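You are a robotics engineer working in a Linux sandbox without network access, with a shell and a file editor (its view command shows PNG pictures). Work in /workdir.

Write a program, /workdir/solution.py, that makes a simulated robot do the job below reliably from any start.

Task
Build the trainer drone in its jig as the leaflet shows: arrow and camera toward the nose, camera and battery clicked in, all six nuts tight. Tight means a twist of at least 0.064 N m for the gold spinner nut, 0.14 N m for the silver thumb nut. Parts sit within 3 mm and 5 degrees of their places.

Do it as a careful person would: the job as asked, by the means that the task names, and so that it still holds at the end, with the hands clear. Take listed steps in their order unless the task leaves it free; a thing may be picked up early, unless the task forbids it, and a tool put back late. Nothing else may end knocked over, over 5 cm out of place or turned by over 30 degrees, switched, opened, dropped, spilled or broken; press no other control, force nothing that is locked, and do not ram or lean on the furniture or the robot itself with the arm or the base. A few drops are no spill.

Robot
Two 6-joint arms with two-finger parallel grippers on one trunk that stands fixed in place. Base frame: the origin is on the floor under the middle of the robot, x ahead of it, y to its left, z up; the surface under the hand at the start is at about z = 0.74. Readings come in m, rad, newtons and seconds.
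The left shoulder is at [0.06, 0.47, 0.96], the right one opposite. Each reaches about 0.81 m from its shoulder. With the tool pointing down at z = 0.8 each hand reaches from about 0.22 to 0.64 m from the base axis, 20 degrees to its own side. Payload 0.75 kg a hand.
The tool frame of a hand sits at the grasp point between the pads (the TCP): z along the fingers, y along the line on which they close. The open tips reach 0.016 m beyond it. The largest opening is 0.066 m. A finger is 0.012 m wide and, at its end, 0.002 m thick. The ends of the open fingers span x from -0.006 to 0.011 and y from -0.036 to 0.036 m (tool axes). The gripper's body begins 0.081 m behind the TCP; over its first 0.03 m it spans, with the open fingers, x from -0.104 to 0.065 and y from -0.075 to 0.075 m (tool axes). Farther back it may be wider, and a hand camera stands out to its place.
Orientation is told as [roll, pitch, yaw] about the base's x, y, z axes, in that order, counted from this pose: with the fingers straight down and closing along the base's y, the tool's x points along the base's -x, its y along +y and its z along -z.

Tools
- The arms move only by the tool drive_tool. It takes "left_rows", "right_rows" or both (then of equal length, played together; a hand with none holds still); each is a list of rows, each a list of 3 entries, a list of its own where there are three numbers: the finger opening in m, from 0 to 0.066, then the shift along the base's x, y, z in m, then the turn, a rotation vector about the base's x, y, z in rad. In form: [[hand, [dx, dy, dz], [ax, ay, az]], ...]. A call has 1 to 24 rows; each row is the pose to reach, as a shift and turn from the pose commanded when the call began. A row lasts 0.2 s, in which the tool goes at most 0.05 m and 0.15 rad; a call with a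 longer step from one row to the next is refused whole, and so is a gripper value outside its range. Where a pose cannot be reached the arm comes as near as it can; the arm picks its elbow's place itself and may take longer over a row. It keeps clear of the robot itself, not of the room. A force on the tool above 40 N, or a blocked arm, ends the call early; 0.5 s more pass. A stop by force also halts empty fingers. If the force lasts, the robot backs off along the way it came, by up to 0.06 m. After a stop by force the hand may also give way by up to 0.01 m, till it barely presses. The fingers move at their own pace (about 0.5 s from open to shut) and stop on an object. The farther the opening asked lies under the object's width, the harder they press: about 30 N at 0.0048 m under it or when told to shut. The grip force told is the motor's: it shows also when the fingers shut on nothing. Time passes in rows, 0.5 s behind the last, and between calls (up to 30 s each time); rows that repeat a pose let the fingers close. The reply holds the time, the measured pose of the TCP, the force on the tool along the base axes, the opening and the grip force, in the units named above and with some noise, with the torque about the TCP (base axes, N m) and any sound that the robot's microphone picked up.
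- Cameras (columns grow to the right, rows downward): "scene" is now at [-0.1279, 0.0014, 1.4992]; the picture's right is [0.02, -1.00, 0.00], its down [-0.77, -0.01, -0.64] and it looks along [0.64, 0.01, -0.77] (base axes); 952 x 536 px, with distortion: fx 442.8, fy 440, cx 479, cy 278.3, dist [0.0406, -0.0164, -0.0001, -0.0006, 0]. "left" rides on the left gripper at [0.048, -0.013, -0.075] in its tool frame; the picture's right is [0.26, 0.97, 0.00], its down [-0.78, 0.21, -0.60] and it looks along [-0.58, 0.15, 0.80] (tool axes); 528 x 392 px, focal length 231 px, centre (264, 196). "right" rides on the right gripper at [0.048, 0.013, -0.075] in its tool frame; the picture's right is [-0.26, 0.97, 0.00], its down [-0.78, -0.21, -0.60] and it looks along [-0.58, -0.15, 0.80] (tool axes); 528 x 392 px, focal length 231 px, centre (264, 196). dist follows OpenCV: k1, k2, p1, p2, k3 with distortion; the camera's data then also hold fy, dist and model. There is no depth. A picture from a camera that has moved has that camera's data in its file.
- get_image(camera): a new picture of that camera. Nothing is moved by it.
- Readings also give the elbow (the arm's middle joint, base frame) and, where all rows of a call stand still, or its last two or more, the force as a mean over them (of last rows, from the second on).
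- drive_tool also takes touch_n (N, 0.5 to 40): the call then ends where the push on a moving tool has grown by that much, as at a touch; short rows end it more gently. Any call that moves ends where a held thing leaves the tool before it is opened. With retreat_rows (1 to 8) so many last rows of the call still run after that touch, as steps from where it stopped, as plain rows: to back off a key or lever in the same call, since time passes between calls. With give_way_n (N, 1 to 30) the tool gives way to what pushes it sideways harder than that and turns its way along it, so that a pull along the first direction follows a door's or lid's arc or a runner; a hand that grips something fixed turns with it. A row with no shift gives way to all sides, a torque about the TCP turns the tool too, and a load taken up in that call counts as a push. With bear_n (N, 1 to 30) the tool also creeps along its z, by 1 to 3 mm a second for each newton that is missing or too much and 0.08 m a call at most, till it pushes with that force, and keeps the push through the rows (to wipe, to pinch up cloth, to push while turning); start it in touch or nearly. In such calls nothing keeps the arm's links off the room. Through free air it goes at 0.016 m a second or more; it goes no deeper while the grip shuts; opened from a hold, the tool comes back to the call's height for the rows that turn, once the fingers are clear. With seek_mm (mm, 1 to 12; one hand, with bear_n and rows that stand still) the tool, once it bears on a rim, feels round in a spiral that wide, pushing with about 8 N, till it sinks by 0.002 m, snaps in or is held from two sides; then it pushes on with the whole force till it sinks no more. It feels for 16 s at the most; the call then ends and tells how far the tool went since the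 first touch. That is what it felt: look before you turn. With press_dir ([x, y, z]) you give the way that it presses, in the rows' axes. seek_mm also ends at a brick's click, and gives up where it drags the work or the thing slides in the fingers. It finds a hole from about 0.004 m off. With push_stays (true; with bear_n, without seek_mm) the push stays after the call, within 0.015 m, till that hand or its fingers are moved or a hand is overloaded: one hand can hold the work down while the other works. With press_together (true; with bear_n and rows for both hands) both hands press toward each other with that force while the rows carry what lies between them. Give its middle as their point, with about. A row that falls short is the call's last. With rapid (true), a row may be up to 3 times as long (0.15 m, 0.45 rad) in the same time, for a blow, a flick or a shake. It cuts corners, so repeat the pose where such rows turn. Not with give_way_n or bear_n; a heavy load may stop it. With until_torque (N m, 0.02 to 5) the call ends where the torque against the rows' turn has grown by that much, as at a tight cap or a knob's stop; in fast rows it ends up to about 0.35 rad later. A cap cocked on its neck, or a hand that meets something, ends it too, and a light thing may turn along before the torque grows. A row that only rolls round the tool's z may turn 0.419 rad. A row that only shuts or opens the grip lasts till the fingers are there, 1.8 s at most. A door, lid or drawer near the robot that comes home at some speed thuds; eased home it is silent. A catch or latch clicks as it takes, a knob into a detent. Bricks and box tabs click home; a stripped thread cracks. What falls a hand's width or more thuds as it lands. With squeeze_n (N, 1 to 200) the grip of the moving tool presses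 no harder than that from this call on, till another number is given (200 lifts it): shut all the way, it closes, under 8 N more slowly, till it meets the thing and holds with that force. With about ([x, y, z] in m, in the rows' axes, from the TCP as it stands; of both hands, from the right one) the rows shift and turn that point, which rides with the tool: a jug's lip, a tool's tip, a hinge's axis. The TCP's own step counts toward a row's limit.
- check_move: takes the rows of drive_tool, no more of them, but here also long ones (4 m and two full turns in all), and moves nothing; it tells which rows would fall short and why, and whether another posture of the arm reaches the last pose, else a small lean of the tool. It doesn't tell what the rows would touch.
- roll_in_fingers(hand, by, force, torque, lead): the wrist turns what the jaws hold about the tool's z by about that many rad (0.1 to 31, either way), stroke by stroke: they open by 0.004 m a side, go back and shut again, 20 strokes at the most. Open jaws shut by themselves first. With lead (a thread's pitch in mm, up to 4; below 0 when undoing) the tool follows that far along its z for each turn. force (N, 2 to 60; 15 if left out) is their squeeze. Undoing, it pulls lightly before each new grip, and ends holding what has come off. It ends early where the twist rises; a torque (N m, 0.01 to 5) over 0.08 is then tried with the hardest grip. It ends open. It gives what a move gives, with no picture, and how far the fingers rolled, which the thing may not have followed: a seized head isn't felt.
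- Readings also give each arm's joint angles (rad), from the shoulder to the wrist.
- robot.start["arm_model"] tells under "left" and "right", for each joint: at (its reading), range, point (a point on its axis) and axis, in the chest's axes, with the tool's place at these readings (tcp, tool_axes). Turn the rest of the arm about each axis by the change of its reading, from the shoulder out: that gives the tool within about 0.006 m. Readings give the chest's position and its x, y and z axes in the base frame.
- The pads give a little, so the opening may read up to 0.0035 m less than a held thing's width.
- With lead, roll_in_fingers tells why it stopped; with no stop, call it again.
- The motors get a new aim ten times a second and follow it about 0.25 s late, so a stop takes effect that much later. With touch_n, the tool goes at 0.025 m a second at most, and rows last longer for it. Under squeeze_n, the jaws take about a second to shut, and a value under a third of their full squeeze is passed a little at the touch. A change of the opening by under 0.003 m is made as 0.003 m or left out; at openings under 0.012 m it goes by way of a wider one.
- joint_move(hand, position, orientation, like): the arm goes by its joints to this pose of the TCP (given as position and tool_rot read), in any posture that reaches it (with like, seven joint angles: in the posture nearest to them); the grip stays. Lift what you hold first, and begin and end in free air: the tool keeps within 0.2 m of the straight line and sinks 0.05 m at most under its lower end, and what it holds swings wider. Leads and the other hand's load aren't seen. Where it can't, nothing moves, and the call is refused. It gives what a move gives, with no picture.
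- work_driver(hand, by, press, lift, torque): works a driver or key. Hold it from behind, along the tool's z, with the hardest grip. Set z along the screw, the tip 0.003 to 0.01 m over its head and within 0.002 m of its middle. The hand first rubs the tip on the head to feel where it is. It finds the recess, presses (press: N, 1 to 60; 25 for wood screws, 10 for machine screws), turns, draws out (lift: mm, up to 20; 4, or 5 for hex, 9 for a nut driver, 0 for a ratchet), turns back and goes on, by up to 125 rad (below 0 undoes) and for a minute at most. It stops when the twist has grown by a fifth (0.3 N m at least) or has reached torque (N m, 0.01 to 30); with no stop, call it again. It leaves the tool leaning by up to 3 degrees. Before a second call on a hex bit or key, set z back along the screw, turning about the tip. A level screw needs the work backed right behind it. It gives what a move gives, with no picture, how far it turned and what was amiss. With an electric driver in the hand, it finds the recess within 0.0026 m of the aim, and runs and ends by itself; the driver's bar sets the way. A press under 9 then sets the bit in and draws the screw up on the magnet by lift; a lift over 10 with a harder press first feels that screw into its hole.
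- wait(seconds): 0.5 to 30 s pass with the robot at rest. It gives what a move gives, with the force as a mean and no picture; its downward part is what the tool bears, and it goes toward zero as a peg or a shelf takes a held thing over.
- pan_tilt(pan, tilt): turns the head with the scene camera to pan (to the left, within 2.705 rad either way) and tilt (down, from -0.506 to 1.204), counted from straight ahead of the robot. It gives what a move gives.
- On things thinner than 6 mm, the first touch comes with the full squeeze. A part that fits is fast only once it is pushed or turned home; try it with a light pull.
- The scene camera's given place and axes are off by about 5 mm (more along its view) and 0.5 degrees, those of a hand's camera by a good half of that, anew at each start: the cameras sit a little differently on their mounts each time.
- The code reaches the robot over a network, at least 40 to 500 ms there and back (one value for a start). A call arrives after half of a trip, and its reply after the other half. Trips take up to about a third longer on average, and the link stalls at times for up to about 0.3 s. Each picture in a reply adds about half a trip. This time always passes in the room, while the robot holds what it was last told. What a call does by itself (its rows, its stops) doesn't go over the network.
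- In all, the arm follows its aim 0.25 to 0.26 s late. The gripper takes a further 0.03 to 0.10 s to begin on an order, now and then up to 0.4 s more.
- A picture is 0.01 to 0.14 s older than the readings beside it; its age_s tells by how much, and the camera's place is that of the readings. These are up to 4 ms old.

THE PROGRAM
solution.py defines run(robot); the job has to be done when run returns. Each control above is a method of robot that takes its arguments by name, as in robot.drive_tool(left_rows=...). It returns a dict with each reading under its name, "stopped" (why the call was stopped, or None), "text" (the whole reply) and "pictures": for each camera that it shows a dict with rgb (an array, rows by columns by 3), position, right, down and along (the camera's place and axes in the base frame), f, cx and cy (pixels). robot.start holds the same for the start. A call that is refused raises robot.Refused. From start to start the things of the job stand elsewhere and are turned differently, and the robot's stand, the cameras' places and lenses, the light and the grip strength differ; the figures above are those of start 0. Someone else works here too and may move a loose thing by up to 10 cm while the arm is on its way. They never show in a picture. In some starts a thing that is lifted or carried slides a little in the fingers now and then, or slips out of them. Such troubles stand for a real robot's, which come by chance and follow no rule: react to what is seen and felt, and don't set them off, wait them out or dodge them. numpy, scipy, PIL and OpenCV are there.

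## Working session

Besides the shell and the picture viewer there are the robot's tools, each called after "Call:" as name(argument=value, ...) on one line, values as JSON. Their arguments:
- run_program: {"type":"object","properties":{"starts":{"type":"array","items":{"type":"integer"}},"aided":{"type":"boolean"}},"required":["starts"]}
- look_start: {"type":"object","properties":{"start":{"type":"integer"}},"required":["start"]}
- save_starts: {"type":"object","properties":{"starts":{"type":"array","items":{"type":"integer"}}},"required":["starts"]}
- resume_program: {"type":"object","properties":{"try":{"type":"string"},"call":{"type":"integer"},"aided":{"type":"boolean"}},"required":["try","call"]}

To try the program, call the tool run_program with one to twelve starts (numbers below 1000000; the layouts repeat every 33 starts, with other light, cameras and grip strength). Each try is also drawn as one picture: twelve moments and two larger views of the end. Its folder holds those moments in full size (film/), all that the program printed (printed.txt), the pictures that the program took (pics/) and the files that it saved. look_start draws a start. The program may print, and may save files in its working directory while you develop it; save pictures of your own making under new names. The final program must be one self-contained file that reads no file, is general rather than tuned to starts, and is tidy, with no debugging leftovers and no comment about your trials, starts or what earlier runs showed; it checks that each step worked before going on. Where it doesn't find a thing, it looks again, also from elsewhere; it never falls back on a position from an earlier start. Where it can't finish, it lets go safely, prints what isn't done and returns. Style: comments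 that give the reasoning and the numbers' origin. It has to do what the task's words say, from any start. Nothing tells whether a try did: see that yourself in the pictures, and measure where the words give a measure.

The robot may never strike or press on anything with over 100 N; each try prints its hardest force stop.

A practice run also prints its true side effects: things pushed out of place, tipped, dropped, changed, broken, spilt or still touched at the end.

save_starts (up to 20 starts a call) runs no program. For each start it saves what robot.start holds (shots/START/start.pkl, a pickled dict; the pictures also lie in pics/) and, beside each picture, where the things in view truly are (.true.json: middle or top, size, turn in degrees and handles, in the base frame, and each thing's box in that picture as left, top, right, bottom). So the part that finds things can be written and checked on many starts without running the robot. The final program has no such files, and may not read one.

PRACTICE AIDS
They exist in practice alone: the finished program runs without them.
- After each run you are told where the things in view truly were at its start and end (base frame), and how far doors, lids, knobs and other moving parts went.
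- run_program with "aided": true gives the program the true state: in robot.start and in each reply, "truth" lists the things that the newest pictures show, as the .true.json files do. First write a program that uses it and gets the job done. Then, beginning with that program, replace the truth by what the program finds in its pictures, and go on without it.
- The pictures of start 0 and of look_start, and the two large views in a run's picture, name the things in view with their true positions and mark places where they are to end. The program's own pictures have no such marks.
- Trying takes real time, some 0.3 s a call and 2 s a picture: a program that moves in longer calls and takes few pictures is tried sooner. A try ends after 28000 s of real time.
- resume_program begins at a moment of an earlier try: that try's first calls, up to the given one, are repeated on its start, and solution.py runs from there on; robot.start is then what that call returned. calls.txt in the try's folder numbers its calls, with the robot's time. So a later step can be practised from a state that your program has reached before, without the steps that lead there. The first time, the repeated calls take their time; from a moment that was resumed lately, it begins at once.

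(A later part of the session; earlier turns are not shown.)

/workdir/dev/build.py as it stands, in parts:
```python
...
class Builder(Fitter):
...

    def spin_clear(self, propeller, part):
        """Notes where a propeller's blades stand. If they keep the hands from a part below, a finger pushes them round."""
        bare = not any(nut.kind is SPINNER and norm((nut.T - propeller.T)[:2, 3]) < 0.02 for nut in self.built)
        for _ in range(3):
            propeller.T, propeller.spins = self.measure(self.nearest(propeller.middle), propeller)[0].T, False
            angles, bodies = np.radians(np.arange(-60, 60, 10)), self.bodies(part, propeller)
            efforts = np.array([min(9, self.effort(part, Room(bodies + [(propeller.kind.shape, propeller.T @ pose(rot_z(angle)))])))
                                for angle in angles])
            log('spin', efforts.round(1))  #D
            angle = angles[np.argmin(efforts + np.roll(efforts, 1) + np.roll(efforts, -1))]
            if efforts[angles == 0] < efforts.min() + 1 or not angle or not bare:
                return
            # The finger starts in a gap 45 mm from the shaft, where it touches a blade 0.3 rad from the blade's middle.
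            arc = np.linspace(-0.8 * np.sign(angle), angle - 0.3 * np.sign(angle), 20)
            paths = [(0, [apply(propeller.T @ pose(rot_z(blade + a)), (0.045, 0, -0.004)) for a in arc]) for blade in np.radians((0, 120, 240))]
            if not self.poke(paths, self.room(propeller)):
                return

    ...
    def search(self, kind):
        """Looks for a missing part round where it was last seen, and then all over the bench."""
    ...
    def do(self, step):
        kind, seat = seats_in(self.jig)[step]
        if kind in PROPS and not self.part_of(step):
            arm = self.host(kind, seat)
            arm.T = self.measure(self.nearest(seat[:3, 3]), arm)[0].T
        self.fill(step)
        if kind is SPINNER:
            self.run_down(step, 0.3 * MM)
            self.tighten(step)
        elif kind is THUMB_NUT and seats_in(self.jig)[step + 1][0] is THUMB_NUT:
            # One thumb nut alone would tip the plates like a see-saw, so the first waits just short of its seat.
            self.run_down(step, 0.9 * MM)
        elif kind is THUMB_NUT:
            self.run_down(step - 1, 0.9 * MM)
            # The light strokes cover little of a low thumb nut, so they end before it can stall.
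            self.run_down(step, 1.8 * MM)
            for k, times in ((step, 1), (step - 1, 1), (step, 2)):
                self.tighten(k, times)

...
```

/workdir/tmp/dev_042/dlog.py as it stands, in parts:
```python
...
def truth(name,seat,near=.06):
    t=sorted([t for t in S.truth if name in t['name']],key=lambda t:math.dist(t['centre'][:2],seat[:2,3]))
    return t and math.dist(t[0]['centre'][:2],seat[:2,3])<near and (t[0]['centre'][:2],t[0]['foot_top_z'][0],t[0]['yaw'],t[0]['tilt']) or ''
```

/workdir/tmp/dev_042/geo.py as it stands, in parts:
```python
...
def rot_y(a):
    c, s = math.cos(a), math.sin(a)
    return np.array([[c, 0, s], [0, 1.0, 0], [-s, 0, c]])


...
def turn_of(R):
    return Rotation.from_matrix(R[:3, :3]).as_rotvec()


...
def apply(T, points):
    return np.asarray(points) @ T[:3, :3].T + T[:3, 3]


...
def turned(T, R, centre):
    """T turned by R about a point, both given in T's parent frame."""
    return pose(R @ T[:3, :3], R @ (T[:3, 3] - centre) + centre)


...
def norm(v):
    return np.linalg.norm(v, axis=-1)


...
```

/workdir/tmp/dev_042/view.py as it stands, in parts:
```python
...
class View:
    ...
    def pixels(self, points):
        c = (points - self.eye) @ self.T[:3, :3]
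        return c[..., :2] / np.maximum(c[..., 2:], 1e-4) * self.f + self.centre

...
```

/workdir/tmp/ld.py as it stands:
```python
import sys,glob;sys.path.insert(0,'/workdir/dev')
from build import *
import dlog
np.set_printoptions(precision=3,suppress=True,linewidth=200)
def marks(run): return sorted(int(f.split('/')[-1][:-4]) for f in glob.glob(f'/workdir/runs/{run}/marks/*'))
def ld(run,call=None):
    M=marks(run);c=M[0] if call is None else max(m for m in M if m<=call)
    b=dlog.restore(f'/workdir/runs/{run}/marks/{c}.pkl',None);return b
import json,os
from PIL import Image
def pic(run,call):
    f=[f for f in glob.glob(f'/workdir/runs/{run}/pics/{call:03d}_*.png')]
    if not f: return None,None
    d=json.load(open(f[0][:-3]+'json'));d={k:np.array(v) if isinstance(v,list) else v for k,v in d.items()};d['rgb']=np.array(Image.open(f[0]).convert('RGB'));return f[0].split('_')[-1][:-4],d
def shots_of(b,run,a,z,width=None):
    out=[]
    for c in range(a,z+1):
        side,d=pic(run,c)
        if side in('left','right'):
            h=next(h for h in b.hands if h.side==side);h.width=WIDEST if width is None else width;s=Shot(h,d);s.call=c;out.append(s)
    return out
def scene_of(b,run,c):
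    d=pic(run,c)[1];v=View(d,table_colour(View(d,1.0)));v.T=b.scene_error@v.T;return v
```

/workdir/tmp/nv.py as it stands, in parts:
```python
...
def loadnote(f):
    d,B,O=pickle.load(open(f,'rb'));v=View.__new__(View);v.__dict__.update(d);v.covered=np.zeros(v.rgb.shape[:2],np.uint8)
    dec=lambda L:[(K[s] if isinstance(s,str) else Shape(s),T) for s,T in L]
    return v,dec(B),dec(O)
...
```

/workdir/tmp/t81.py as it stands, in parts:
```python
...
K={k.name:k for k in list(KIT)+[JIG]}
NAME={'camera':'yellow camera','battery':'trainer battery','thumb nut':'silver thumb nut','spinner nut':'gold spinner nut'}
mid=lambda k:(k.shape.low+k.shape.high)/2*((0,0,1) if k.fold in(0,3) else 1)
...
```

```bash
cd /workdir; cut -c1-200 runs/046_start123/out.txt | tail -32; grep -E "poke|inspect|TROUBLE|move|in view" runs/047_start130/out.txt | cut -c1-200
```

```text
 374 felt [-3.9 -0.3  1. ]
 375 in hand [-0.9 -0.2 0.6 | -0.1 -0.4 0.6] 0.63 20.90
 375    slid [0.1 -0.1 -0.2 | -0.2 2.9 0.8] 0.62
 375 frame [-1.0 0.2 0.0 | 0.3 0.5 -0.1] 0.50 4899.08
 375 host [0.3 -0.1 -0.0 | -0.0 -0.0 0.3] 0.51 345.73
 375 seen 2 [-3.9  0.4  0.6]
 376 bear 12 [412.29   -1.937 795.974] [ 8.6 14.7 15.6]
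 377 bear 16 [412.48   -1.782 795.762] [ 3.3  6.6 19.9]
 378 bear 20 [413.198  -1.435 795.536] [-4.1 -6.5 25.3]
 379 bear 24 [414.172  -0.305 794.701] [-7.4 -9.7 30.7]
 380 STOP drive_tool stopped in row 12 (right hand): the force on the tool passed its limit at 40 N (the readings are from after the stop); the commanded pose is now the measured one
Traceback (most recent call last):
  File "/workdir/dev/x3.py", line 29, in run
    then(b) if then else b.build(getattr(b,'done',0))
    ~~~~^^^
  File "/workdir/dev/x11.py", line 5, in held
    b.build_in(hand,b.insert(hand,seat),b.done)
                    ~~~~~~~~^^^^^^^^^^^
  File "/workdir/dev/fitter.py", line 181, in insert
    self.click_in(hand, seat)
    ~~~~~~~~~~~~~^^^^^^^^^^^^
  File "/workdir/dev/fitter.py", line 167, in click_in
    hand.bear(newtons)
    ~~~~~~~~~^^^^^^^^^
  File "/workdir/dev/hand.py", line 177, in bear
    self.send([self.opening] * (2 if seek else 12), bear_n=newtons, press_dir=[0, 0, -1], **seek)
    ~~~~~~~~~^^^^^^^^^^^^^^^^^^^^^^^^^^^^^^^^^^^^^^^^^^^^^^^^^^^^^^^^^^^^^^^^^^^^^^^^^^^^^^^^^^^^
  File "/workdir/dev/hand.py", line 102, in send
    raise Stopped(f'the {self.side} hand was stopped: {self.reply["stopped"]}')
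hand.Stopped: the right hand was stopped: stopped in row 12 (right hand): the force on the tool passed its limit at 40 N (the readings are from after the stop); the commanded pose is now the measured 

 380 END rss 138 cpu 0.87 clock 792.80 wall 28.16
 240 inspect spinner nut [0.2 2.2 -1.2 | -1.1 -2.3 -3.7] 0.62 foot 0.30 tilt 3.11 at [ 0.59  -0.022  0.747]
 240    in view [1. 1.]
 240 move spinner nut right 8.63 False [315.1 88.6 747.0 | 87.8 23.5 23.5] hold [2.  0.  9.2] lean 38.22
 260 inspect bottom plate [0.1 0.2 0.5 | -0.8 -0.4 0.1] 0.62 foot -0.73 tilt 6.47 at [ 0.626 -0.376  0.774]
 260    in view [0.7  0.95]
 260 move bottom plate right 0.14 True [507.7 -148.7 764.0 | 0.0 0.0 -0.2] hold [-52.   0.  36.] lean 6.43
```

```bash
cd /workdir; cut -c1-200 runs/046_start123/out.txt | head -22; tr ';' '\n' < runs/046_start123/truth.txt | grep -i "camera\|^[0-9]" | cut -c1-120 | tail -8;  for r in 042_start121 042_start124 042_start125 042_start126; do tr ';' '\n' < runs/$r/truth.txt | grep -i "camera" | tail -1; done; grep -h -B7 -A1 "SOUND heard: snap" runs/042_start12[1-6]/out.txt | grep -E "bear|SOUND|seen" | cut -c1-100 | head -60
```

```text
 366 in hand [-0.3 0.0 0.2 | -0.1 -0.2 0.2] 0.65 20.90
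 366 frame [-0.3 0.4 0.1 | -0.0 0.3 -0.0] 0.59 4510.07
 366 host [0.6 -0.0 -0.0 | -0.0 -0.0 -0.2] 0.62 385.52
 368 in hand [-0.3 -0.1 0.3 | -0.1 -0.1 -0.1] 0.66 20.90
 368 frame [-0.6 0.2 0.1 | 0.0 0.2 0.0] 0.55 4711.70
 368 host [0.3 -0.1 -0.0 | -0.0 0.0 -0.1] 0.67 315.76
 369 peck [0. 0.] [0. 0. 0.] [0.2 1.  4.8] inf
 370 peck [ 0.  -0.5] [ 0.  -0.5  0. ] [0.3 1.  4.5] inf
 371 STOP drive_tool stopped in row 2 (right hand): the force on the tool passed its limit at 40 N (the readings are from after the stop); the commanded pose is now the measured one
 371 bear 8 [417.63    1.844 800.147] [3.4 5.9 4. ]
 371 felt [0.6 1.1 4.9]
 373 peck [-1.   -0.25] [-1.  -0.2  0. ] [0.  0.3 4.8] inf
 374 bear 8 [412.29   -1.977 795.985] [13.1 21.  11.4]
 374 felt [-3.9 -0.3  1. ]
 375 in hand [-0.9 -0.2 0.6 | -0.1 -0.4 0.6] 0.63 20.90
 375    slid [0.1 -0.1 -0.2 | -0.2 2.9 0.8] 0.62
 375 frame [-1.0 0.2 0.0 | 0.3 0.5 -0.1] 0.50 4899.08
 375 host [0.3 -0.1 -0.0 | -0.0 -0.0 0.3] 0.51 345.73
 375 seen 2 [-3.9  0.4  0.6]
 376 bear 12 [412.29   -1.937 795.974] [ 8.6 14.7 15.6]
 377 bear 16 [412.48   -1.782 795.762] [ 3.3  6.6 19.9]
 378 bear 20 [413.198  -1.435 795.536] [-4.1 -6.5 25.3]
377 bottom plate [0.493, 0.0, 0.791] z[0.764, 0.818] y-90.0 t0
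 yellow camera [0.424, -0.001, 0.781] z[0.765, 0.798] y-88.0 t10
378 bottom plate [0.493, 0.0, 0.791] z[0.764, 0.818] y-90.0 t0
 yellow camera [0.425, -0.001, 0.781] z[0.765, 0.797] y-88.0 t10
379 bottom plate [0.493, 0.001, 0.791] z[0.764, 0.818] y-90.0 t0
 yellow camera [0.426, 0.0, 0.781] z[0.766, 0.797] y-89.0 t8
380 bottom plate [0.494, 0.001, 0.791] z[0.764, 0.818] y-90.0 t0
 yellow camera [0.426, 0.0, 0.781] z[0.766, 0.796] y-88.0 t5
 yellow camera [0.427, 0.05, 0.781] z[0.767, 0.794] y-90.0 t0
 yellow camera [0.426, 0.0, 0.781] z[0.767, 0.794] y-90.0 t0
 yellow camera [0.376, 0.0, 0.781] z[0.767, 0.794] y-90.0 t0
 yellow camera [0.427, -0.1, 0.781] z[0.767, 0.794] y-90.0 t0
 502 seen 0 [ 1.1 -2.1  3.3]
 503 SOUND heard: snap
 503 bear 12 [426.055  48.547 795.031] [ 0.2  0.5 11.1]
1015 seen 1 [ 0.5 -1.6  2.6]
1016 bear 12 [499.301  48.755 836.757] [ 3.1 -7.3 14.7]
1017 SOUND heard: snap
1017 bear 16 [499.086  48.33  835.457] [-0.9 -4.2 17.9]
 561 seen 3 [1.1 0.6 3.2]
 562 bear 12 [424.155 147.519 798.224] [-14.3  13.9  17.6]
 563 bear 16 [424.658 147.519 797.722] [-16.4  14.5  20.9]
 564 SOUND heard: snap
 564 bear 20 [424.96  147.724 796.821] [-13.7  11.2  22.7]
 477 seen 11 [-1.   0.5  2.6]
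 478 bear 12 [417.035   1.324 797.43 ] [-6.4 -5.7 16.8]
 479 bear 16 [417.406   1.482 797.207] [-8.4 -8.2 19.5]
 480 bear 20 [417.992   1.428 797.178] [-12.2 -15.2  23.1]
 481 SOUND heard: snap
 481 bear 24 [418.101   1.507 796.186] [-16.1 -20.9  28. ]
1169 seen 0 [-0.   0.2  2.6]
1170 bear 12 [494.503   0.062 836.871] [-5.2 -2.4 14.6]
1171 SOUND heard: snap
1171 bear 16 [494.686   0.404 835.985] [-8.8 -4.4 18.2]
 479 seen 0 [2.2 1.3 2.3]
 480 bear 12 [420.713   5.019 794.423] [-10.  -11.9  16.2]
 481 SOUND heard: snap
 481 bear 16 [421.212   4.922 793.516] [-4.3 -4.3 19.9]
1008 seen 0 [1.4 0.7 2.4]
1009 bear 12 [492.407   4.656 833.914] [-3.9 -2.  13.3]
1010 SOUND heard: snap
1010 bear 16 [492.771   5.067 832.618] [-10.   -8.3  18.4]
 452 seen 0 [0.3 0.2 2. ]
 453 bear 12 [372.707   1.001 796.512] [-11.3 -15.4  16.3]
 454 bear 16 [372.81    1.404 796.417] [ -7.8 -11.7  19.6]
 455 bear 20 [373.011   1.606 796.12 ] [-10.9 -16.2  23.1]
 456 SOUND heard: snap
 456 bear 24 [373.127   1.416 795.337] [-15.1 -20.7  27.8]
 974 seen 0 [ 0.1 -0.1  2.2]
 975 bear 12 [444.638   0.743 835.367] [-3.   1.  14.4]
 976 SOUND heard: snap
 976 bear 16 [444.653   0.663 833.879] [-6.  -2.1 19.8]
 485 seen 1 [2.9 0.5 3.4]
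 486 bear 12 [422.06  -99.4   796.933] [-2.  -4.6 14.6]
 487 SOUND heard: snap
 487 bear 16 [421.953 -99.693 796.031] [-2.7 -3.1 18.7]
1159 seen 3 [-0.1  0.7  4.4]
1160 bear 12 [496.761 -98.964 836.533] [-2.  -1.1 15.3]
1161 bear 16 [496.744 -98.827 835.864] [ 0.7  0.1 18.8]
1162 SOUND heard: snap
1162 bear 20 [496.133 -99.122 834.561] [-8.6 -7.4 22.5]
```

```bash
cd /workdir; python tmp/nv.py 046_start123 4 130 366-380; grep -A14 -- "--- 374" runs/046_start123/replies.txt | cut -c1-250 | head -30
```

```text
6
--- 374 drive_tool {'bear_n': 8, 'press_dir': [0, 0, -1], 'seek_mm': 4}
clock: 776.9
left_position: [0.28, 0.4713, 0.993]
left_tool_rot: [0.031, -0.012, -0.318]
left_wrist_force: [-0.4, 0.0, 0.4]
left_mean force: [0.0, 0.03, -0.03]
left_ft_torque: [0.01, -0.03, -0.01]
left_width: 0.0661
left_grip_force: 0.1
left_joint angles: [0.017, -0.452, 0.0, 2.234, -0.028, 1.339, -0.293]
left_elbow: [-0.017, 0.471, 1.2562]
right_position: [0.4086, 0.0144, 0.8004]
right_tool_rot: [-0.105, 0.492, -3.1]
right_wrist_force: [13.1, 21.0, 11.4]
right_mean force: [2.08, 5.68, 12.04]
```

View /workdir/tmp/m.png

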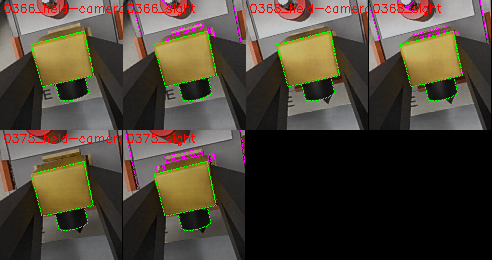

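```bash
cd /workdir; cat > tmp/t91.py <<'E'
import sys,re,glob
kind,tname,step=sys.argv[1:4]
for r in sys.argv[4:]:
  for run in sorted(glob.glob(f'/workdir/runs/{r}*')):
    T={}
    for l in open(run+'/truth.txt'):
        m=re.search(tname+r' \[(.*?)\] z\[(.*?)\] y(\S+) t(\d+)',l)
        if m: T[int(l.split()[0])]=(m[3],m[4])
    out='';on=False
    for l in open(run+'/out.txt'):
        w=l.split()
        if not w or not w[0].isdigit(): continue
        c=int(w[0])
        if w[1]=='move':
            on=kind in l and 'True' in l
            if on: out+='\n   '+re.sub(r'.*hold','hold',l.strip())+': '
        if on or r.startswith('046'):
            t=T.get(c,('','?'))[1]
            if w[1]=='in': out+=f'h{t} '
            if w[1]=='peck': out+=f'p{t} '
            if w[1]=='bear': out+=f'b{w[2]}:{t} '
            if 'snap' in l: out+='SNAP ';on=False
            if w[1]=='TROUBLE': out+='TROUBLE';on=False
    print(run[-12:],out[:900])
E
python tmp/t91.py camera 'yellow camera' 6 046 042 041 | cut -c1-260
```

```text
046_start123 h5 h5 p6 p6 b8:6 p6 b8:10 h10 b12:10 b16:10 b20:10 b24:8 
042_start121 
   hold [ 0.  0. 17.] lean 11.89: h0 h1 h1 p1 h1 SNAP 
042_start122 
   hold [ 0.  0. 17.] lean 12.04: h0 h1 h0 p1 p0 p1 p0 h0 b12:1 b16:1 SNAP 
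042_start123 
   hold [ 0.  0. 17.] lean 17.94: h0 h5 h5 p6 p4 p3 p3 h3 p3 p4 p3 p4 h4 p4 p3 p3 p4 h4 p3 p3 p3 p3 h3 p3 p3 p3 p4 h4 p3 p3 p3 p3 h3 TROUBLE
   hold [ 0.  0. 17.] lean 18.00: h0 h4 h5 p4 p4 p4 p4 h4 p4 p4 p4 p3 h3 p3 p2 p3 p2 h2 b12:1 b16:0 b20:1 SNAP 
042_start124 
   hold [ 0.  0. 17.] lean 17.99: h0 h5 h4 p3 h3 b12:3 SNAP 
042_start125 
   hold [ 0.  0. 17.] lean 12.02: h0 h0 h1 p1 h1 b12:0 b16:0 b20:1 SNAP 
042_start126 
   hold [ 0.  0. 17.] lean 12.01: h0 h0 h0 p1 p1 h1 b12:1 SNAP 
042_start127 
   hold [ 0.  0. 17.] lean 23.99: h0 h0 h2 p1 p1 p1 p1 h1 p1 p1 p1 p0 h0 p1 p2 p2 p1 h1 p1 p1 p1 p1 h1 p1 p1 p1 p2 h2 p1 p1 p1 p1 h1 TROUBLE
   hold [ 0.  0. 17.] lean 24.01: h1 h1 h1 p1 p0 p0 p1 h1 p0 p1 p1 p0 h0 p1 p0 p0 p0 h0 p0 p0 p0 p1 h1 p0 p1 p0 p0 h0 p0 p0 p1 p0 h0 TROUBLE
   hold [ 0.  0. 17.] lean 24.01: h0 h2 h2 p2 p1 h1 b12:2 b16:3 SNAP 
042_start128 
   hold [ 0.  0. 17.] lean 11.95: h0 h4 h4 p3 p3 p3 p3 h3 p3 p3 p2 p2 h2 p2 p2 p2 p2 h2 p2 p2 p2 p2 h2 p8 p8 p8 p8 h8 p8 p8 p8 p8 h8 b12:7 b16:7 SNAP 
042_start129 
   hold [ 0.  0. 17.] lean 11.98: h1 h1 h2 p2 p1 h1 p1 p1 h1 p2 p0 p0 p0 h0 p2 p1 p1 p0 h0 p1 p0 p0 p1 h1 p0 p0 h0 b12:0 b16:1 SNAP 
042_start130 
   hold [ 0.  0. 17.] lean 11.92: h0 h0 h1 p1 p1 p1 p1 h1 p1 p0 p1 p0 h0 p1 p0 p1 p0 h0 p1 p0 p0 h0 b12:0 b16:0 SNAP 
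042_start131 
   hold [ 0.  0. 17.] lean 11.92: h0 h0 h1 p1 p0 p1 p0 h0 p1 p1 p1 p1 h1 p1 p1 p1 p0 h0 p1 p1 p1 p1 h1 p1 p1 p1 p1 h1 p1 p0 h0 b12:1 SNAP 
042_start132 
   hold [ 0.  0. 17.] lean 36.00: h0 h1 h1 p1 p1 p1 p1 h1 p1 p1 p1 p1 h1 p1 p1 p1 p1 h1 p1 p1 p1 p1 h1 p1 p1 p1 p1 h1 p1 p1 p1 p1 h1 TROUBLE
   hold [ 0.  0. 17.] lean 35.97: h0 h0 h1 p0 p0 p0 p0 h0 p0 p0 p0 p0 h0 p0 p0 p1 p1 h1 p1 p1 p1 p1 h1 p1 p1 p2 p2 h2 p1 p1 p1 p1 h1 TROUBLE
   hold [ 0.  0. 17.] lean 35.96: h0 h0 h1 p0 p1 p1 p0 h0 p0 p0 h0 SNAP 
041_start109 
   hold [ 0.  0. 17.] lean 11.95: h1 h1 h0 p1 h1 p0 p0 p1 h1 b12:0 b16:0 SNAP 
041_start110 
041_start111 
   hold [ 0.  0. 17.] lean 12.04: h0 h1 h0 p1 h1 SNAP 
041_start112 
   hold [ 0.  0. 17.] lean 12.02: h1 h11 h11 p10 h10 b12:10 b16:10 b20:11 b24:10 b26:11 b1:11 TROUBLE
   hold [ 0.  0. 17.] lean 6.03: h0 h3 h2 p2 h2 b12:2 SNAP 
041_start113 
041_start114 
   hold [ 0.  0. 17.] lean 11.97: h0 h0 h1 p1 p2 p1 p2 h2 p1 p1 p1 h1 b12:1 SNAP 
041_start115 
   hold [ 0.  0. 17.] lean 12.01: h0 h8 h8 p9 p8 h8 b12:8 b16:9 b20:5 SNAP 
041_start116 
   hold [ 0.  0. 17.] lean 12.01: h0 h4 h6 p8 h8 p9 p9 p8 h8 p8 p7 p7 p7 h7 p7 p6 p6 p6 h6 p5 h5 b12:4 SNAP 
041_start117 
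   hold [ 0.  0. 17.] lean 11.98: h0 h1 h0 p1 h1 p1 p0 p1 h1 b12:1 b16:0 SNAP 
041_start118 
   hold [ 0.  0. 17.] lean 11.91: h1 h1 h1 p1 p1 p1 h1 p1 h1 p0 p0 p1 p0 h0 p0 p0 p0 p0 h0 p0 p1 p0 p1 h1 p1 p1 p1 p1 h1 p0 p1 p1 p1 h1 TROUBLE
   hold [ 0.  0. 17.] lean 30.02: h0 h0 h0 p1 h1 b12:1 SNAP 
041_start119 
   hold [ 0.  0. 17.] lean 11.92: h0 h0 h0 p1 p1 p1 h1 b12:1 b16:0 SNAP 
041_start120 
   hold [ 0.  0. 17.] lean 11.93: h0 h0 h0 p1 h1 b12:1 SNAP 
```

```bash
cd /workdir; cat tmp/nv.py | head -30; sed -n '/^def fit/,/^def /p' dev/view.py
```

```text
"""nv.py run cols size(auto crop px or scale) patterns... -> tmp/m.png"""
import sys;sys.path.insert(0,'/workdir/dev')
from dbg import *;from parts import *
K={k.name:k.shape for k in list(KIT)+[JIG,RACK,PEG_BOARD,LEAFLET]}
def loadnote(f):
    d,B,O=pickle.load(open(f,'rb'));v=View.__new__(View);v.__dict__.update(d);v.covered=np.zeros(v.rgb.shape[:2],np.uint8)
    dec=lambda L:[(K[s] if isinstance(s,str) else Shape(s),T) for s,T in L]
    return v,dec(B),dec(O)
if __name__=='__main__':
    run=glob.glob(f'/workdir/runs/{sys.argv[1]}*')[0];sc=float(sys.argv[3]);ims=[]
    for pat in sys.argv[4:]:
        if '-' in pat and pat.replace('-','').isdigit():
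            a,b=map(int,pat.split('-'));F=[f for f in sorted(glob.glob(run+'/notes/*')) if a<=int(f.split('/')[-1][:4])<=b]
        else: F=sorted(glob.glob(f'{run}/notes/*{pat}*'))
        for f in F:
            v,B,O=loadnote(f);n=f.split('/')[-1][:-4];crop=None
            if sc>20 and B:
                uv=v.pixels(apply(B[0][1],np.vstack([B[0][0].a,B[0][0].b])));c=np.r_[np.maximum(uv.min(0)-30,0),np.minimum(uv.max(0)+30,v.size)].astype(int)
                if min(c[2]-c[0],c[3]-c[1])>10: crop=c
            ims.append(draw(v,B,sc,crop,O,n[:4]+n[9:]))
    mont(ims,'/workdir/tmp/m.png',int(sys.argv[2]));print(len(ims))
def fit(views, shape, T, others, sd, reaches=(6, 3, 2), most=300, prior=None, pivot=None):
    """Moves a shape from pose T onto the image edges.

    sd (shifts, then turns about the pivot, in the world's axes) is how far it may lie from the prior pose.
    Returns the pose, the share of its outline that was found, and that outline's length in px.
    """
    prior, pivot = T if prior is None else prior, shape.middle if pivot is None else pivot
    stiffness = np.diag(1 / np.square(sd))
    match = length = 0.0
    for reach in reaches:
        outlines = [o for o in (Outline(v, shape, T, others, most) for v in views) if len(o.uv) > 5]
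        if not outlines:
            return T, 0.0, 0.0
        for o in outlines:
            o.search(reach)
        for spread in np.geomspace(0.6 * reach, max(0.6, 0.2 * reach), 5):
            centre = apply(T, pivot)
            away = np.r_[centre - apply(prior, pivot), turn_of(T[:3, :3] @ prior[:3, :3].T)]
            H, g, match, length = stiffness.copy(), -stiffness @ away, 0.0, 0.0
            for o in outlines:
                points = apply(T, o.points)
                gap, trust = o.pull(points, spread)
                J = o.jacobian(points, centre)
                # Neighbouring points share their errors: some 6 px of edge count as one measurement.
                w = trust * o.weight * min(1.0, o.step / 6) / (0.7 * spread) ** 2
                H += J.T @ (J * w[:, None])
                g += J.T @ (gap * w)
                match += trust @ o.weight * o.step
                length += o.weight.sum() * o.step
            d = np.linalg.solve(H, g)
            T = shifted(turned(T, rot(d[3:]), centre), d[:3])
    return T, match / max(length, 1e-6), length
```

```bash
cd /workdir/tmp; cat > t92.py <<'E'
from ld import *
from nv import loadnote
import re
name,tname=sys.argv[1:3];kind=next(k for k in KIT if k.name==name)
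res=[]
for r in sys.argv[3:]:
  for run in sorted(glob.glob(f'/workdir/runs/{r}*')):
    TT={}
    for l in open(run+'/truth.txt'):
        m=re.findall(tname+r' \[(.*?)\] z\[(.*?)\] y(\S+) t(\d+)',l)
        if m: TT[int(l.split()[0])]=int(max(m,key=lambda m:float(m[0].split(',')[2]))[3])
    carries=[];on=False
    for l in open(run+'/out.txt'):
        w=l.split()
        if not w or not w[0].isdigit(): continue
        if w[1]=='move':
            on=name in l and 'True' in l
            if on: carries.append([])
        if on and w[1]=='in': carries[-1].append(int(w[0]))
    for calls in carries:
        txt='';first=None
        for c in calls[:5]:
            f=glob.glob(f'{run}/notes/{c:04d}_*held*')
            if not f: continue
            v,B,O=loadnote(f[0]);T0=B[0][1]
            if first is None: first=T0;t0=TT.get(c,0);continue
            o=[]
            for sx,sr in ((0.15,0.06),(0.3,0.06)):
                T,m,_=max((fit([v],kind.shape,turned(first,rot_y(a),PAD),O,[sx*MM,0.15*MM,0.7*MM,0.005,sr,0.01],(4,3,2),200,prior=first,pivot=apply(inv(first),PAD)) for a in (0,-.08,.08,-.16,.16)),key=lambda f:f[1])
                o.append(math.degrees(turn_of(T[:3,:3]@T0[:3,:3].T)[1]))
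            txt+=f' | t{TT.get(c,-1)} {o[0]:.0f} {o[1]:.0f}';res.append((TT.get(c,-1),*o))
        if txt: print(run[-12:],t0,txt)
res=np.array(res);res=res[(res[:,0]>=0)&(res[:,0]<30)]
print('rms old',np.sqrt((res[:,0]**2).mean()),'new',[np.sqrt(((abs(res[:,k])-res[:,0])**2).mean()) for k in (1,2)])
E
python t92.py camera 'yellow camera' 041 042
```

```text
041_start109 1  | t1 0 -0 | t0 0 0 | t1 2 1 | t1 -0 -0
041_start111 0  | t1 -0 -0 | t0 -0 -0 | t1 -3 -3
041_start112 1  | t11 -0 -0 | t11 -0 -0 | t10 -0 -0 | t11 -2 -2
041_start112 0  | t3 4 4 | t2 4 4 | t2 4 4
041_start114 0  | t0 -0 -0 | t1 -0 -0 | t2 -0 -0 | t1 -0 -0
041_start115 0  | t8 3 3 | t8 -0 -0 | t8 -0 -0
041_start116 0  | t4 6 -3 | t6 11 4 | t8 -0 -0 | t8 -0 -0
041_start117 0  | t1 0 -0 | t0 -0 -0 | t1 1 -2 | t1 -0 -0
041_start118 1  | t1 0 0 | t1 0 0 | t1 1 1 | t1 0 0
041_start118 0  | t0 0 1 | t0 -3 -3 | t1 1 1
041_start119 0  | t0 0 0 | t0 0 0 | t1 -0 -0
041_start120 0  | t0 -0 -0 | t0 -0 -0 | t1 -0 -0
042_start121 0  | t1 -0 -0 | t1 -0 -0 | t1 -0 -0
042_start122 0  | t1 0 0 | t0 0 0 | t0 0 0
042_start123 0  | t5 -0 -0 | t5 -0 -0 | t3 -0 -0 | t4 -0 -0
042_start123 0  | t4 3 3 | t5 3 3 | t4 2 2 | t3 2 1
042_start124 0  | t5 2 2 | t4 1 1 | t3 -3 -2
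042_start125 0  | t0 0 -0 | t1 0 -0 | t1 -0 -0
042_start126 0  | t0 0 -0 | t0 2 2 | t1 2 2
042_start127 0  | t0 2 1 | t2 2 1 | t1 2 1 | t0 1 1
042_start127 1  | t1 0 -0 | t1 0 -0 | t1 -0 -1 | t0 -0 -1
042_start127 0  | t2 -1 -1 | t2 1 0 | t1 2 1
042_start128 0  | t4 3 3 | t4 3 3 | t3 1 1 | t2 2 2
042_start129 1  | t1 -0 -0 | t2 -0 -0 | t1 1 1 | t1 -0 -0
042_start130 0  | t0 0 -0 | t1 0 0 | t1 0 0 | t0 -0 -0
042_start131 0  | t0 -0 -0 | t1 -0 -0 | t0 -0 -0 | t1 -0 -0
042_start132 0  | t1 -0 3 | t1 -0 -0 | t1 0 -1 | t1 0 1
042_start132 0  | t0 1 -0 | t1 0 0 | t0 1 1 | t0 0 1
042_start132 0  | t0 1 1 | t1 1 1 | t0 0 0 | t0 0 1
rms old 3.3253108588058815 new [np.float64(2.9375210383514085), np.float64(2.917437604091128)]
```

```bash
cd /workdir; grep -n -A14 "move camera.*True" runs/041_start112/out.txt | cut -c1-150 | head -24; cat > tmp/t93.py <<'E'
from ld import *
from nv import loadnote
from dbg import *
ims=[]
for run,n in (('041_start112',3),('041_start115',3),('042_start123',3)):
    F=sorted(glob.glob(f'/workdir/runs/{run}/notes/*held-camera*'))
    calls=[int(l.split()[0]) for l in open(f'/workdir/runs/{run}/out.txt') if 'move camera' in l and 'True' in l]
    F=[f for f in F if int(f.split('/')[-1][:4])>calls[0]][:n]
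    for f in F:
        v,B,O=loadnote(f);uv=v.pixels(apply(B[0][1],B[0][0].middle)).astype(int)
        if f==F[0]: c=uv
        im=cv2.resize(v.rgb[max(0,c[1]-60):c[1]+60,c[0]-55:c[0]+55,::-1].astype(np.uint8),None,fx=3,fy=3,interpolation=cv2.INTER_CUBIC)
        ims.append(im)
h=min(i.shape[0] for i in ims)
cv2.imwrite('m.png',np.vstack([np.hstack([i[:h] for i in ims[k:k+3]]) for k in (0,3,6)]))
E
cd tmp; python t93.py
```

```text
308: 396 move camera right 0.14 True [433.5 -47.7 766.1 | -0.0 -0.1 0.1] hold [ 0.  0. 17.] lean 12.02
309- 399 refit [0.1 -0.3 0.1 | 0.0 -0.1 -0.1] 0.64 232.94 0.65 0.64
310- 401 refit [0.3 -0.2 0.6 | 0.0 0.0 -0.4] 0.61 541.88 0.59 0.64
311- 401   settle [-0.493  0.848 -0.962]
312- 401 grasp miss [-0.7 -0.7 0.8 | 0.4 0.1 -0.4]
313- 402 closed 20.90 of 21.20 [0.3 -0.7 1.2 | 0.3 0.3 -0.5]
314- 404 in hand [-0.1 0.2 -0.0 | 0.0 -0.6 0.0] 0.48 20.90
315- 404    slid [-0.1 0.2 -0.1 | 0.1 -0.7 -0.0] 0.48
316- 404    slid [-3.6 -0.3 4.0 | -1.6 -10.0 -1.2] 0.56
317- 404 MARK held clock 846 cpu 85 wall 661 step 6
318- 406 in hand [-0.1 -0.2 -0.1 | 0.0 0.0 0.0] 0.55 20.90
319- 406 frame [0.4 -0.1 0.1 | 0.2 0.4 0.2] 0.55 3958.22
320- 406 host [-0.2 -0.1 -0.0 | -0.0 0.0 -0.1] 0.65 285.47
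321- 408 in hand [-0.0 -0.1 -0.3 | 0.0 -0.0 0.1] 0.57 20.90
322- 408 frame [0.2 0.0 -0.0 | 0.1 0.4 0.2] 0.54 4041.61
--
343: 427 move camera right 0.34 True [433.5 -47.7 766.1 | -0.0 -0.1 0.1] hold [ 0.  0. 17.] lean 6.03
344- 429 refit [0.2 -0.3 -0.9 | 0.0 -0.0 0.8] 0.61 259.55 0.61 0.60
345- 431 refit [0.6 -0.4 -1.5 | 0.0 -0.1 0.1] 0.55 627.94 0.55 0.60
346- 431   settle [0.264 0.314 0.411]
347- 431 grasp miss [-0.1 0.5 -0.4 | 0.1 0.0 -0.4]
348- 432 closed 20.90 of 21.20 [-0.1 0.6 0.0 | 0.2 0.1 -0.3]
349- 434 in hand [-0.9 -0.1 0.1 | -0.2 -0.1 -0.4] 0.49 20.90
350- 434    slid [-0.8 -0.0 -0.2 | -0.3 -2.8 -0.9] 0.52
```

View /workdir/tmp/m.png

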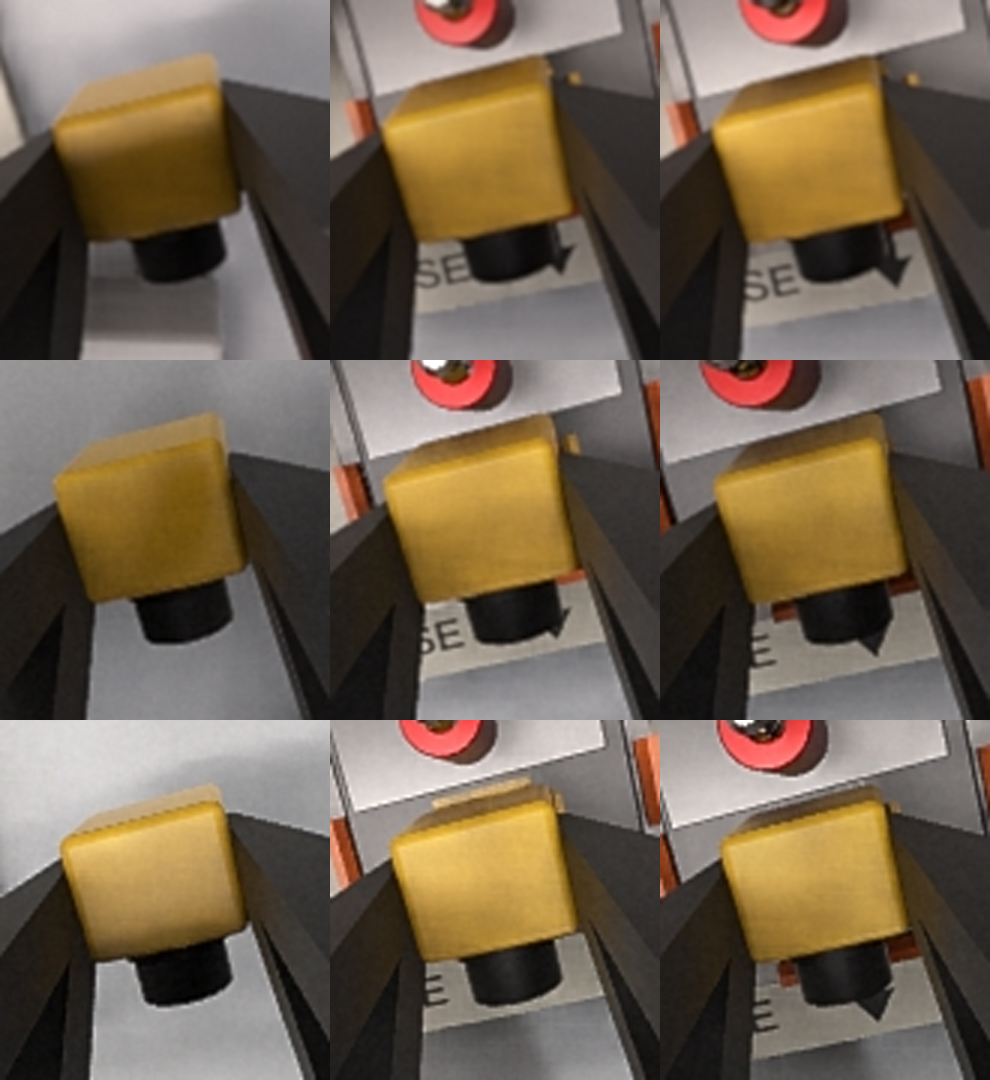

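```bash
cd /workdir/tmp; cat > t94.py <<'E'
from ld import *
from nv import loadnote
import re,collections
TN={'camera':'yellow camera','thumb nut':'silver thumb nut','battery':'trainer battery','spinner nut':'gold spinner nut'}
out=collections.defaultdict(list)
for r in sys.argv[1:]:
  for run in sorted(glob.glob(f'/workdir/runs/{r}*')):
    TL={int(l.split()[0]):l for l in open(run+'/truth.txt')}
    def tilt(c,name):
        m=re.findall(TN.get(name,name)+r' \[(.*?)\] z\[(.*?)\] y(\S+) t(\d+)',TL.get(c,''))
        return int(max(m,key=lambda m:float(m[0].split(',')[2]))[3]) if m else -1
    carries=[];on=False
    for l in open(run+'/out.txt'):
        w=l.split()
        if not w or not w[0].isdigit(): continue
        if w[1]=='move':
            on='True' in l
            if on: carries.append([re.match(r' *\d+ move (.*?) (left|right)',l)[1],[]])
        if w[1]=='peck': on=False
        if on and w[1] in('in','slid') and '|' in l:
            v=[float(x) for x in re.findall(r'-?\d+\.\d+',l)]
            if w[1]=='in': carries[-1][1].append([int(w[0]),v[:7]])
            else: carries[-1][1][-1].append(v)
    for name,looks in carries:
        if len(looks)<3: continue
        txt=''
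        for c,base,*sl in looks:
            best=base
            for v in sl:
                if v[6]>best[6]+0.02: best=v
            if best is not base and (norm(np.array(best[3:6]))>2.5 or norm(np.array(best[:3]))>1.5): txt+=f' [{looks.index([c,base,*sl])}: {base[6]:.2f}>{best[6]:.2f} {best[0]:.0f},{best[2]:.0f}mm {best[3]:.0f},{best[4]:.0f},{best[5]:.0f}]'
        ts=[tilt(l[0],name) for l in looks]
        out[name.replace('red ','').replace('grey ','').replace('blue ','').replace('white ','')].append((ts,txt,run[-3:]))
for k,v in out.items():
    print(k,len(v),'quiet & level:',sum(not t and ts[-1]<3 for ts,t,_ in v),'quiet but tilted:',[(r,ts) for ts,t,r in v if not t and ts[-1]>=3])
    if k!='propeller':
      for ts,t,r in v:
        if t: print('    ',r,ts,t)
E
python t94.py 041 042 | cut -c1-240
```

```text
bottom plate 26 quiet & level: 22 quiet but tilted: []
     112 [0, 2, 2]  [1: 0.14>0.17 -6,-0mm -2,-38,2]
     119 [6, 2, 6]  [1: 0.21>0.27 4,-5mm -2,-12,2]
     125 [2, 1, 1]  [0: 0.51>0.57 1,-2mm 0,0,-0]
     129 [1, 3, 1]  [1: 0.48>0.64 -2,-0mm 0,-3,1]
motor arm 99 quiet & level: 82 quiet but tilted: [('127', [0, 3, 3])]
     109 [0, 14, 4]  [1: 0.23>0.63 -0,0mm 1,-4,5] [2: 0.40>0.60 0,-0mm -2,-6,0]
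     111 [0, 2, 2]  [1: 0.58>0.70 -1,0mm 1,-4,-2]
     112 [0, 5, 1]  [1: 0.44>0.58 -1,1mm -0,4,0]
     114 [0, 0, 1]  [0: 0.65>0.68 2,-0mm 0,-0,0]
     118 [6, 7, 2]  [0: 0.44>0.50 -0,3mm -3,-1,-0]
     119 [1, 4, 0]  [1: 0.40>0.58 0,-0mm 0,4,0]
     120 [0, 2, 1]  [1: 0.39>0.67 0,3mm -1,-2,3]
     120 [0, 12, 3]  [1: 0.26>0.68 -0,0mm -3,-1,-3] [2: 0.61>0.67 0,-1mm 3,-3,-0]
     122 [0, 1, 1]  [0: 0.36>0.63 -2,-1mm -0,0,1]
     124 [0, 4, 2]  [1: 0.46>0.70 2,3mm -1,1,2]
     126 [0, 1, 0]  [1: 0.51>0.59 1,1mm -1,-2,2]
     126 [0, 2, 4]  [2: 0.33>0.47 0,-0mm -0,-6,0]
     128 [0, 3, 1]  [1: 0.52>0.71 -1,-0mm -2,-3,2]
     128 [3, 0, 0]  [0: 0.63>0.71 1,0mm 1,3,-1]
     128 [0, 3, 0]  [1: 0.56>0.62 1,0mm -1,4,2]
     129 [0, 1, 1]  [0: 0.29>0.52 -2,-0mm -0,0,1]
clamp plate 23 quiet & level: 20 quiet but tilted: []
     110 [0, 1, 18]  [1: 0.25>0.36 1,-7mm 2,-16,5]
     116 [2, 1, 0]  [0: 0.19>0.69 2,-3mm 0,-4,-2]
     120 [1, 16, 16]  [0: 0.23>0.45 -7,7mm 3,16,-7]
camera 29 quiet & level: 17 quiet but tilted: [('115', [0, 8, 8]), ('123', [0, 4, 5])]
     111 [0, 1, 0]  [0: 0.54>0.57 -4,2mm -1,-11,-0]
     112 [1, 11, 11]  [0: 0.48>0.56 -4,4mm -2,-10,-1]
     112 [0, 3, 2]  [0: 0.49>0.52 -1,-0mm -0,-3,-1]
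     116 [0, 4, 6]  [0: 0.48>0.62 1,1mm 0,-4,1] [2: 0.62>0.67 -1,1mm 1,-3,0]
     117 [0, 1, 0]  [0: 0.54>0.58 -3,3mm 2,-10,1]
     122 [0, 1, 0]  [0: 0.23>0.51 -2,-1mm -0,-1,-0]
     123 [0, 5, 5]  [0: 0.54>0.64 -1,-0mm -0,-5,-1]
     124 [0, 5, 4]  [0: 0.62>0.65 2,-0mm -0,-4,-0]
     125 [0, 0, 1]  [0: 0.55>0.58 -3,4mm 0,-9,0]
     128 [0, 4, 4]  [0: 0.46>0.55 0,1mm 0,-4,-0]
autopilot board 23 quiet & level: 22 quiet but tilted: []
     126 [1, 1, 1]  [0: 0.50>0.53 3,0mm -1,1,-0]
battery plate 24 quiet & level: 22 quiet but tilted: []
     109 [19, 1, 1]  [0: 0.67>0.70 2,1mm 0,0,0]
     124 [6, 0, 0]  [0: 0.53>0.72 4,-0mm -1,-4,-1]
thumb nut 50 quiet & level: 18 quiet but tilted: [('125', [2, 3, 3])]
     109 [1, 1, 1]  [1: 0.24>0.74 2,2mm 0,0,1]
     109 [0, 5, 5]  [0: 0.73>0.77 -0,-0mm -5,-5,-0]
     111 [0, 2, 0]  [1: 0.74>0.81 1,-0mm -0,8,-2]
     111 [0, 1, 7]  [1: 0.77>0.80 -1,-0mm 1,-8,2]
     112 [0, 0, 1]  [0: 0.75>0.78 -1,2mm -2,1,-1]
     114 [2, 1, 2]  [1: 0.39>0.76 4,0mm -0,3,-1]
     114 [0, 3, 3]  [0: 0.58>0.68 3,-2mm -2,17,2]
     116 [1, 8, 8]  [0: 0.72>0.75 2,0mm 0,7,-0]
     117 [0, 1, 9]  [1: 0.68>0.75 -1,0mm -1,-10,-1]
     118 [0, 2, 6]  [0: 0.74>0.79 -1,1mm 4,-5,2] [1: 0.56>0.66 -1,0mm 0,-8,1]
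     119 [1, 1, 1]  [0: 0.60>0.64 -1,-2mm -0,-2,3]
     119 [0, 1, 10]  [1: 0.40>0.62 -2,2mm -0,10,-1]
     120 [7, 21, 21]  [0: 0.65>0.78 1,-4mm 1,-22,-0]
     120 [3, 8, 8]  [0: 0.14>0.74 4,4mm 7,8,3]
     120 [0, 0, 9]  [1: 0.64>0.69 -3,-0mm -0,-9,-1]
     122 [0, 1, 1]  [2: 0.58>0.70 1,0mm -1,-9,-2]
     123 [1, 9, 9]  [0: 0.74>0.78 -1,-0mm -0,8,-0]
     123 [0, 0, 0]  [0: 0.74>0.77 -1,-0mm -4,-6,-1]
     124 [0, 8, 9]  [0: 0.73>0.77 1,-0mm -0,-8,-0]
     125 [0, 2, 11]  [1: 0.56>0.59 -3,1mm -1,-10,-2]
     126 [0, 7, 7]  [0: 0.72>0.77 1,1mm 1,-6,2]
     126 [0, 5, 5]  [0: 0.67>0.74 2,-1mm -0,6,-1]
     127 [0, 4, 5]  [0: 0.73>0.77 -2,-1mm -0,-4,-2]
     128 [0, 1, 1]  [0: 0.73>0.78 3,-3mm -0,1,1]
     128 [0, 13, 13]  [0: 0.73>0.76 1,-0mm -3,10,-1]
     129 [0, 1, 2]  [0: 0.74>0.79 -5,4mm -2,4,-2] [1: 0.22>0.80 -3,1mm -0,3,-1]
     129 [0, 2, 2]  [0: 0.46>0.70 -0,-1mm -0,13,0]
     131 [2, 1, 1]  [0: 0.75>0.78 1,1mm 5,-3,3]
     131 [1, 6, 6]  [0: 0.74>0.77 0,0mm 3,2,1]
     131 [0, 6, 6]  [0: 0.74>0.77 0,-0mm 4,2,-0]
     132 [2, 7, 7]  [0: 0.66>0.72 -0,-0mm 4,-8,2]
battery 18 quiet & level: 16 quiet but tilted: []
     114 [1, 1, 2]  [1: 0.51>0.66 2,0mm -0,1,-0]
     117 [1, 2, 2]  [0: 0.54>0.64 -2,-1mm 0,2,0]
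propeller 73 quiet & level: 23 quiet but tilted: [('118', [5, 3, 3]), ('125', [0, 3, 3]), ('128', [1, 3, 3])]
spinner nut 59 quiet & level: 48 quiet but tilted: []
     111 [-1, -1, -1]  [0: 0.42>0.50 2,-0mm -0,-0,-0]
     111 [-1, -1, -1]  [0: 0.38>0.59 -3,-1mm 0,0,0]
     112 [-1, -1, -1]  [0: 0.34>0.45 -2,0mm 0,0,0]
     112 [-1, -1, -1]  [0: 0.41>0.54 -3,-0mm -0,0,-0]
     117 [-1, -1, -1]  [0: 0.39>0.43 -2,1mm -0,0,-0] [1: 0.36>0.46 3,1mm -0,0,-0]
     119 [-1, -1, -1]  [1: 0.25>0.47 -4,-1mm -0,0,-0]
     123 [-1, -1, -1]  [1: 0.41>0.45 -2,0mm -0,0,-0]
     125 [-1, -1, -1]  [0: 0.45>0.51 -2,1mm 0,0,0]
     126 [0, -1, -1]  [1: 0.48>0.51 1,-1mm 0,0,0] [2: 0.48>0.51 1,-1mm 0,0,0]
     128 [-1, -1, -1]  [1: 0.48>0.52 1,-2mm -0,-0,-0]
     129 [-1, -1, -1]  [0: 0.28>0.42 -2,-1mm 0,-0,0]
```

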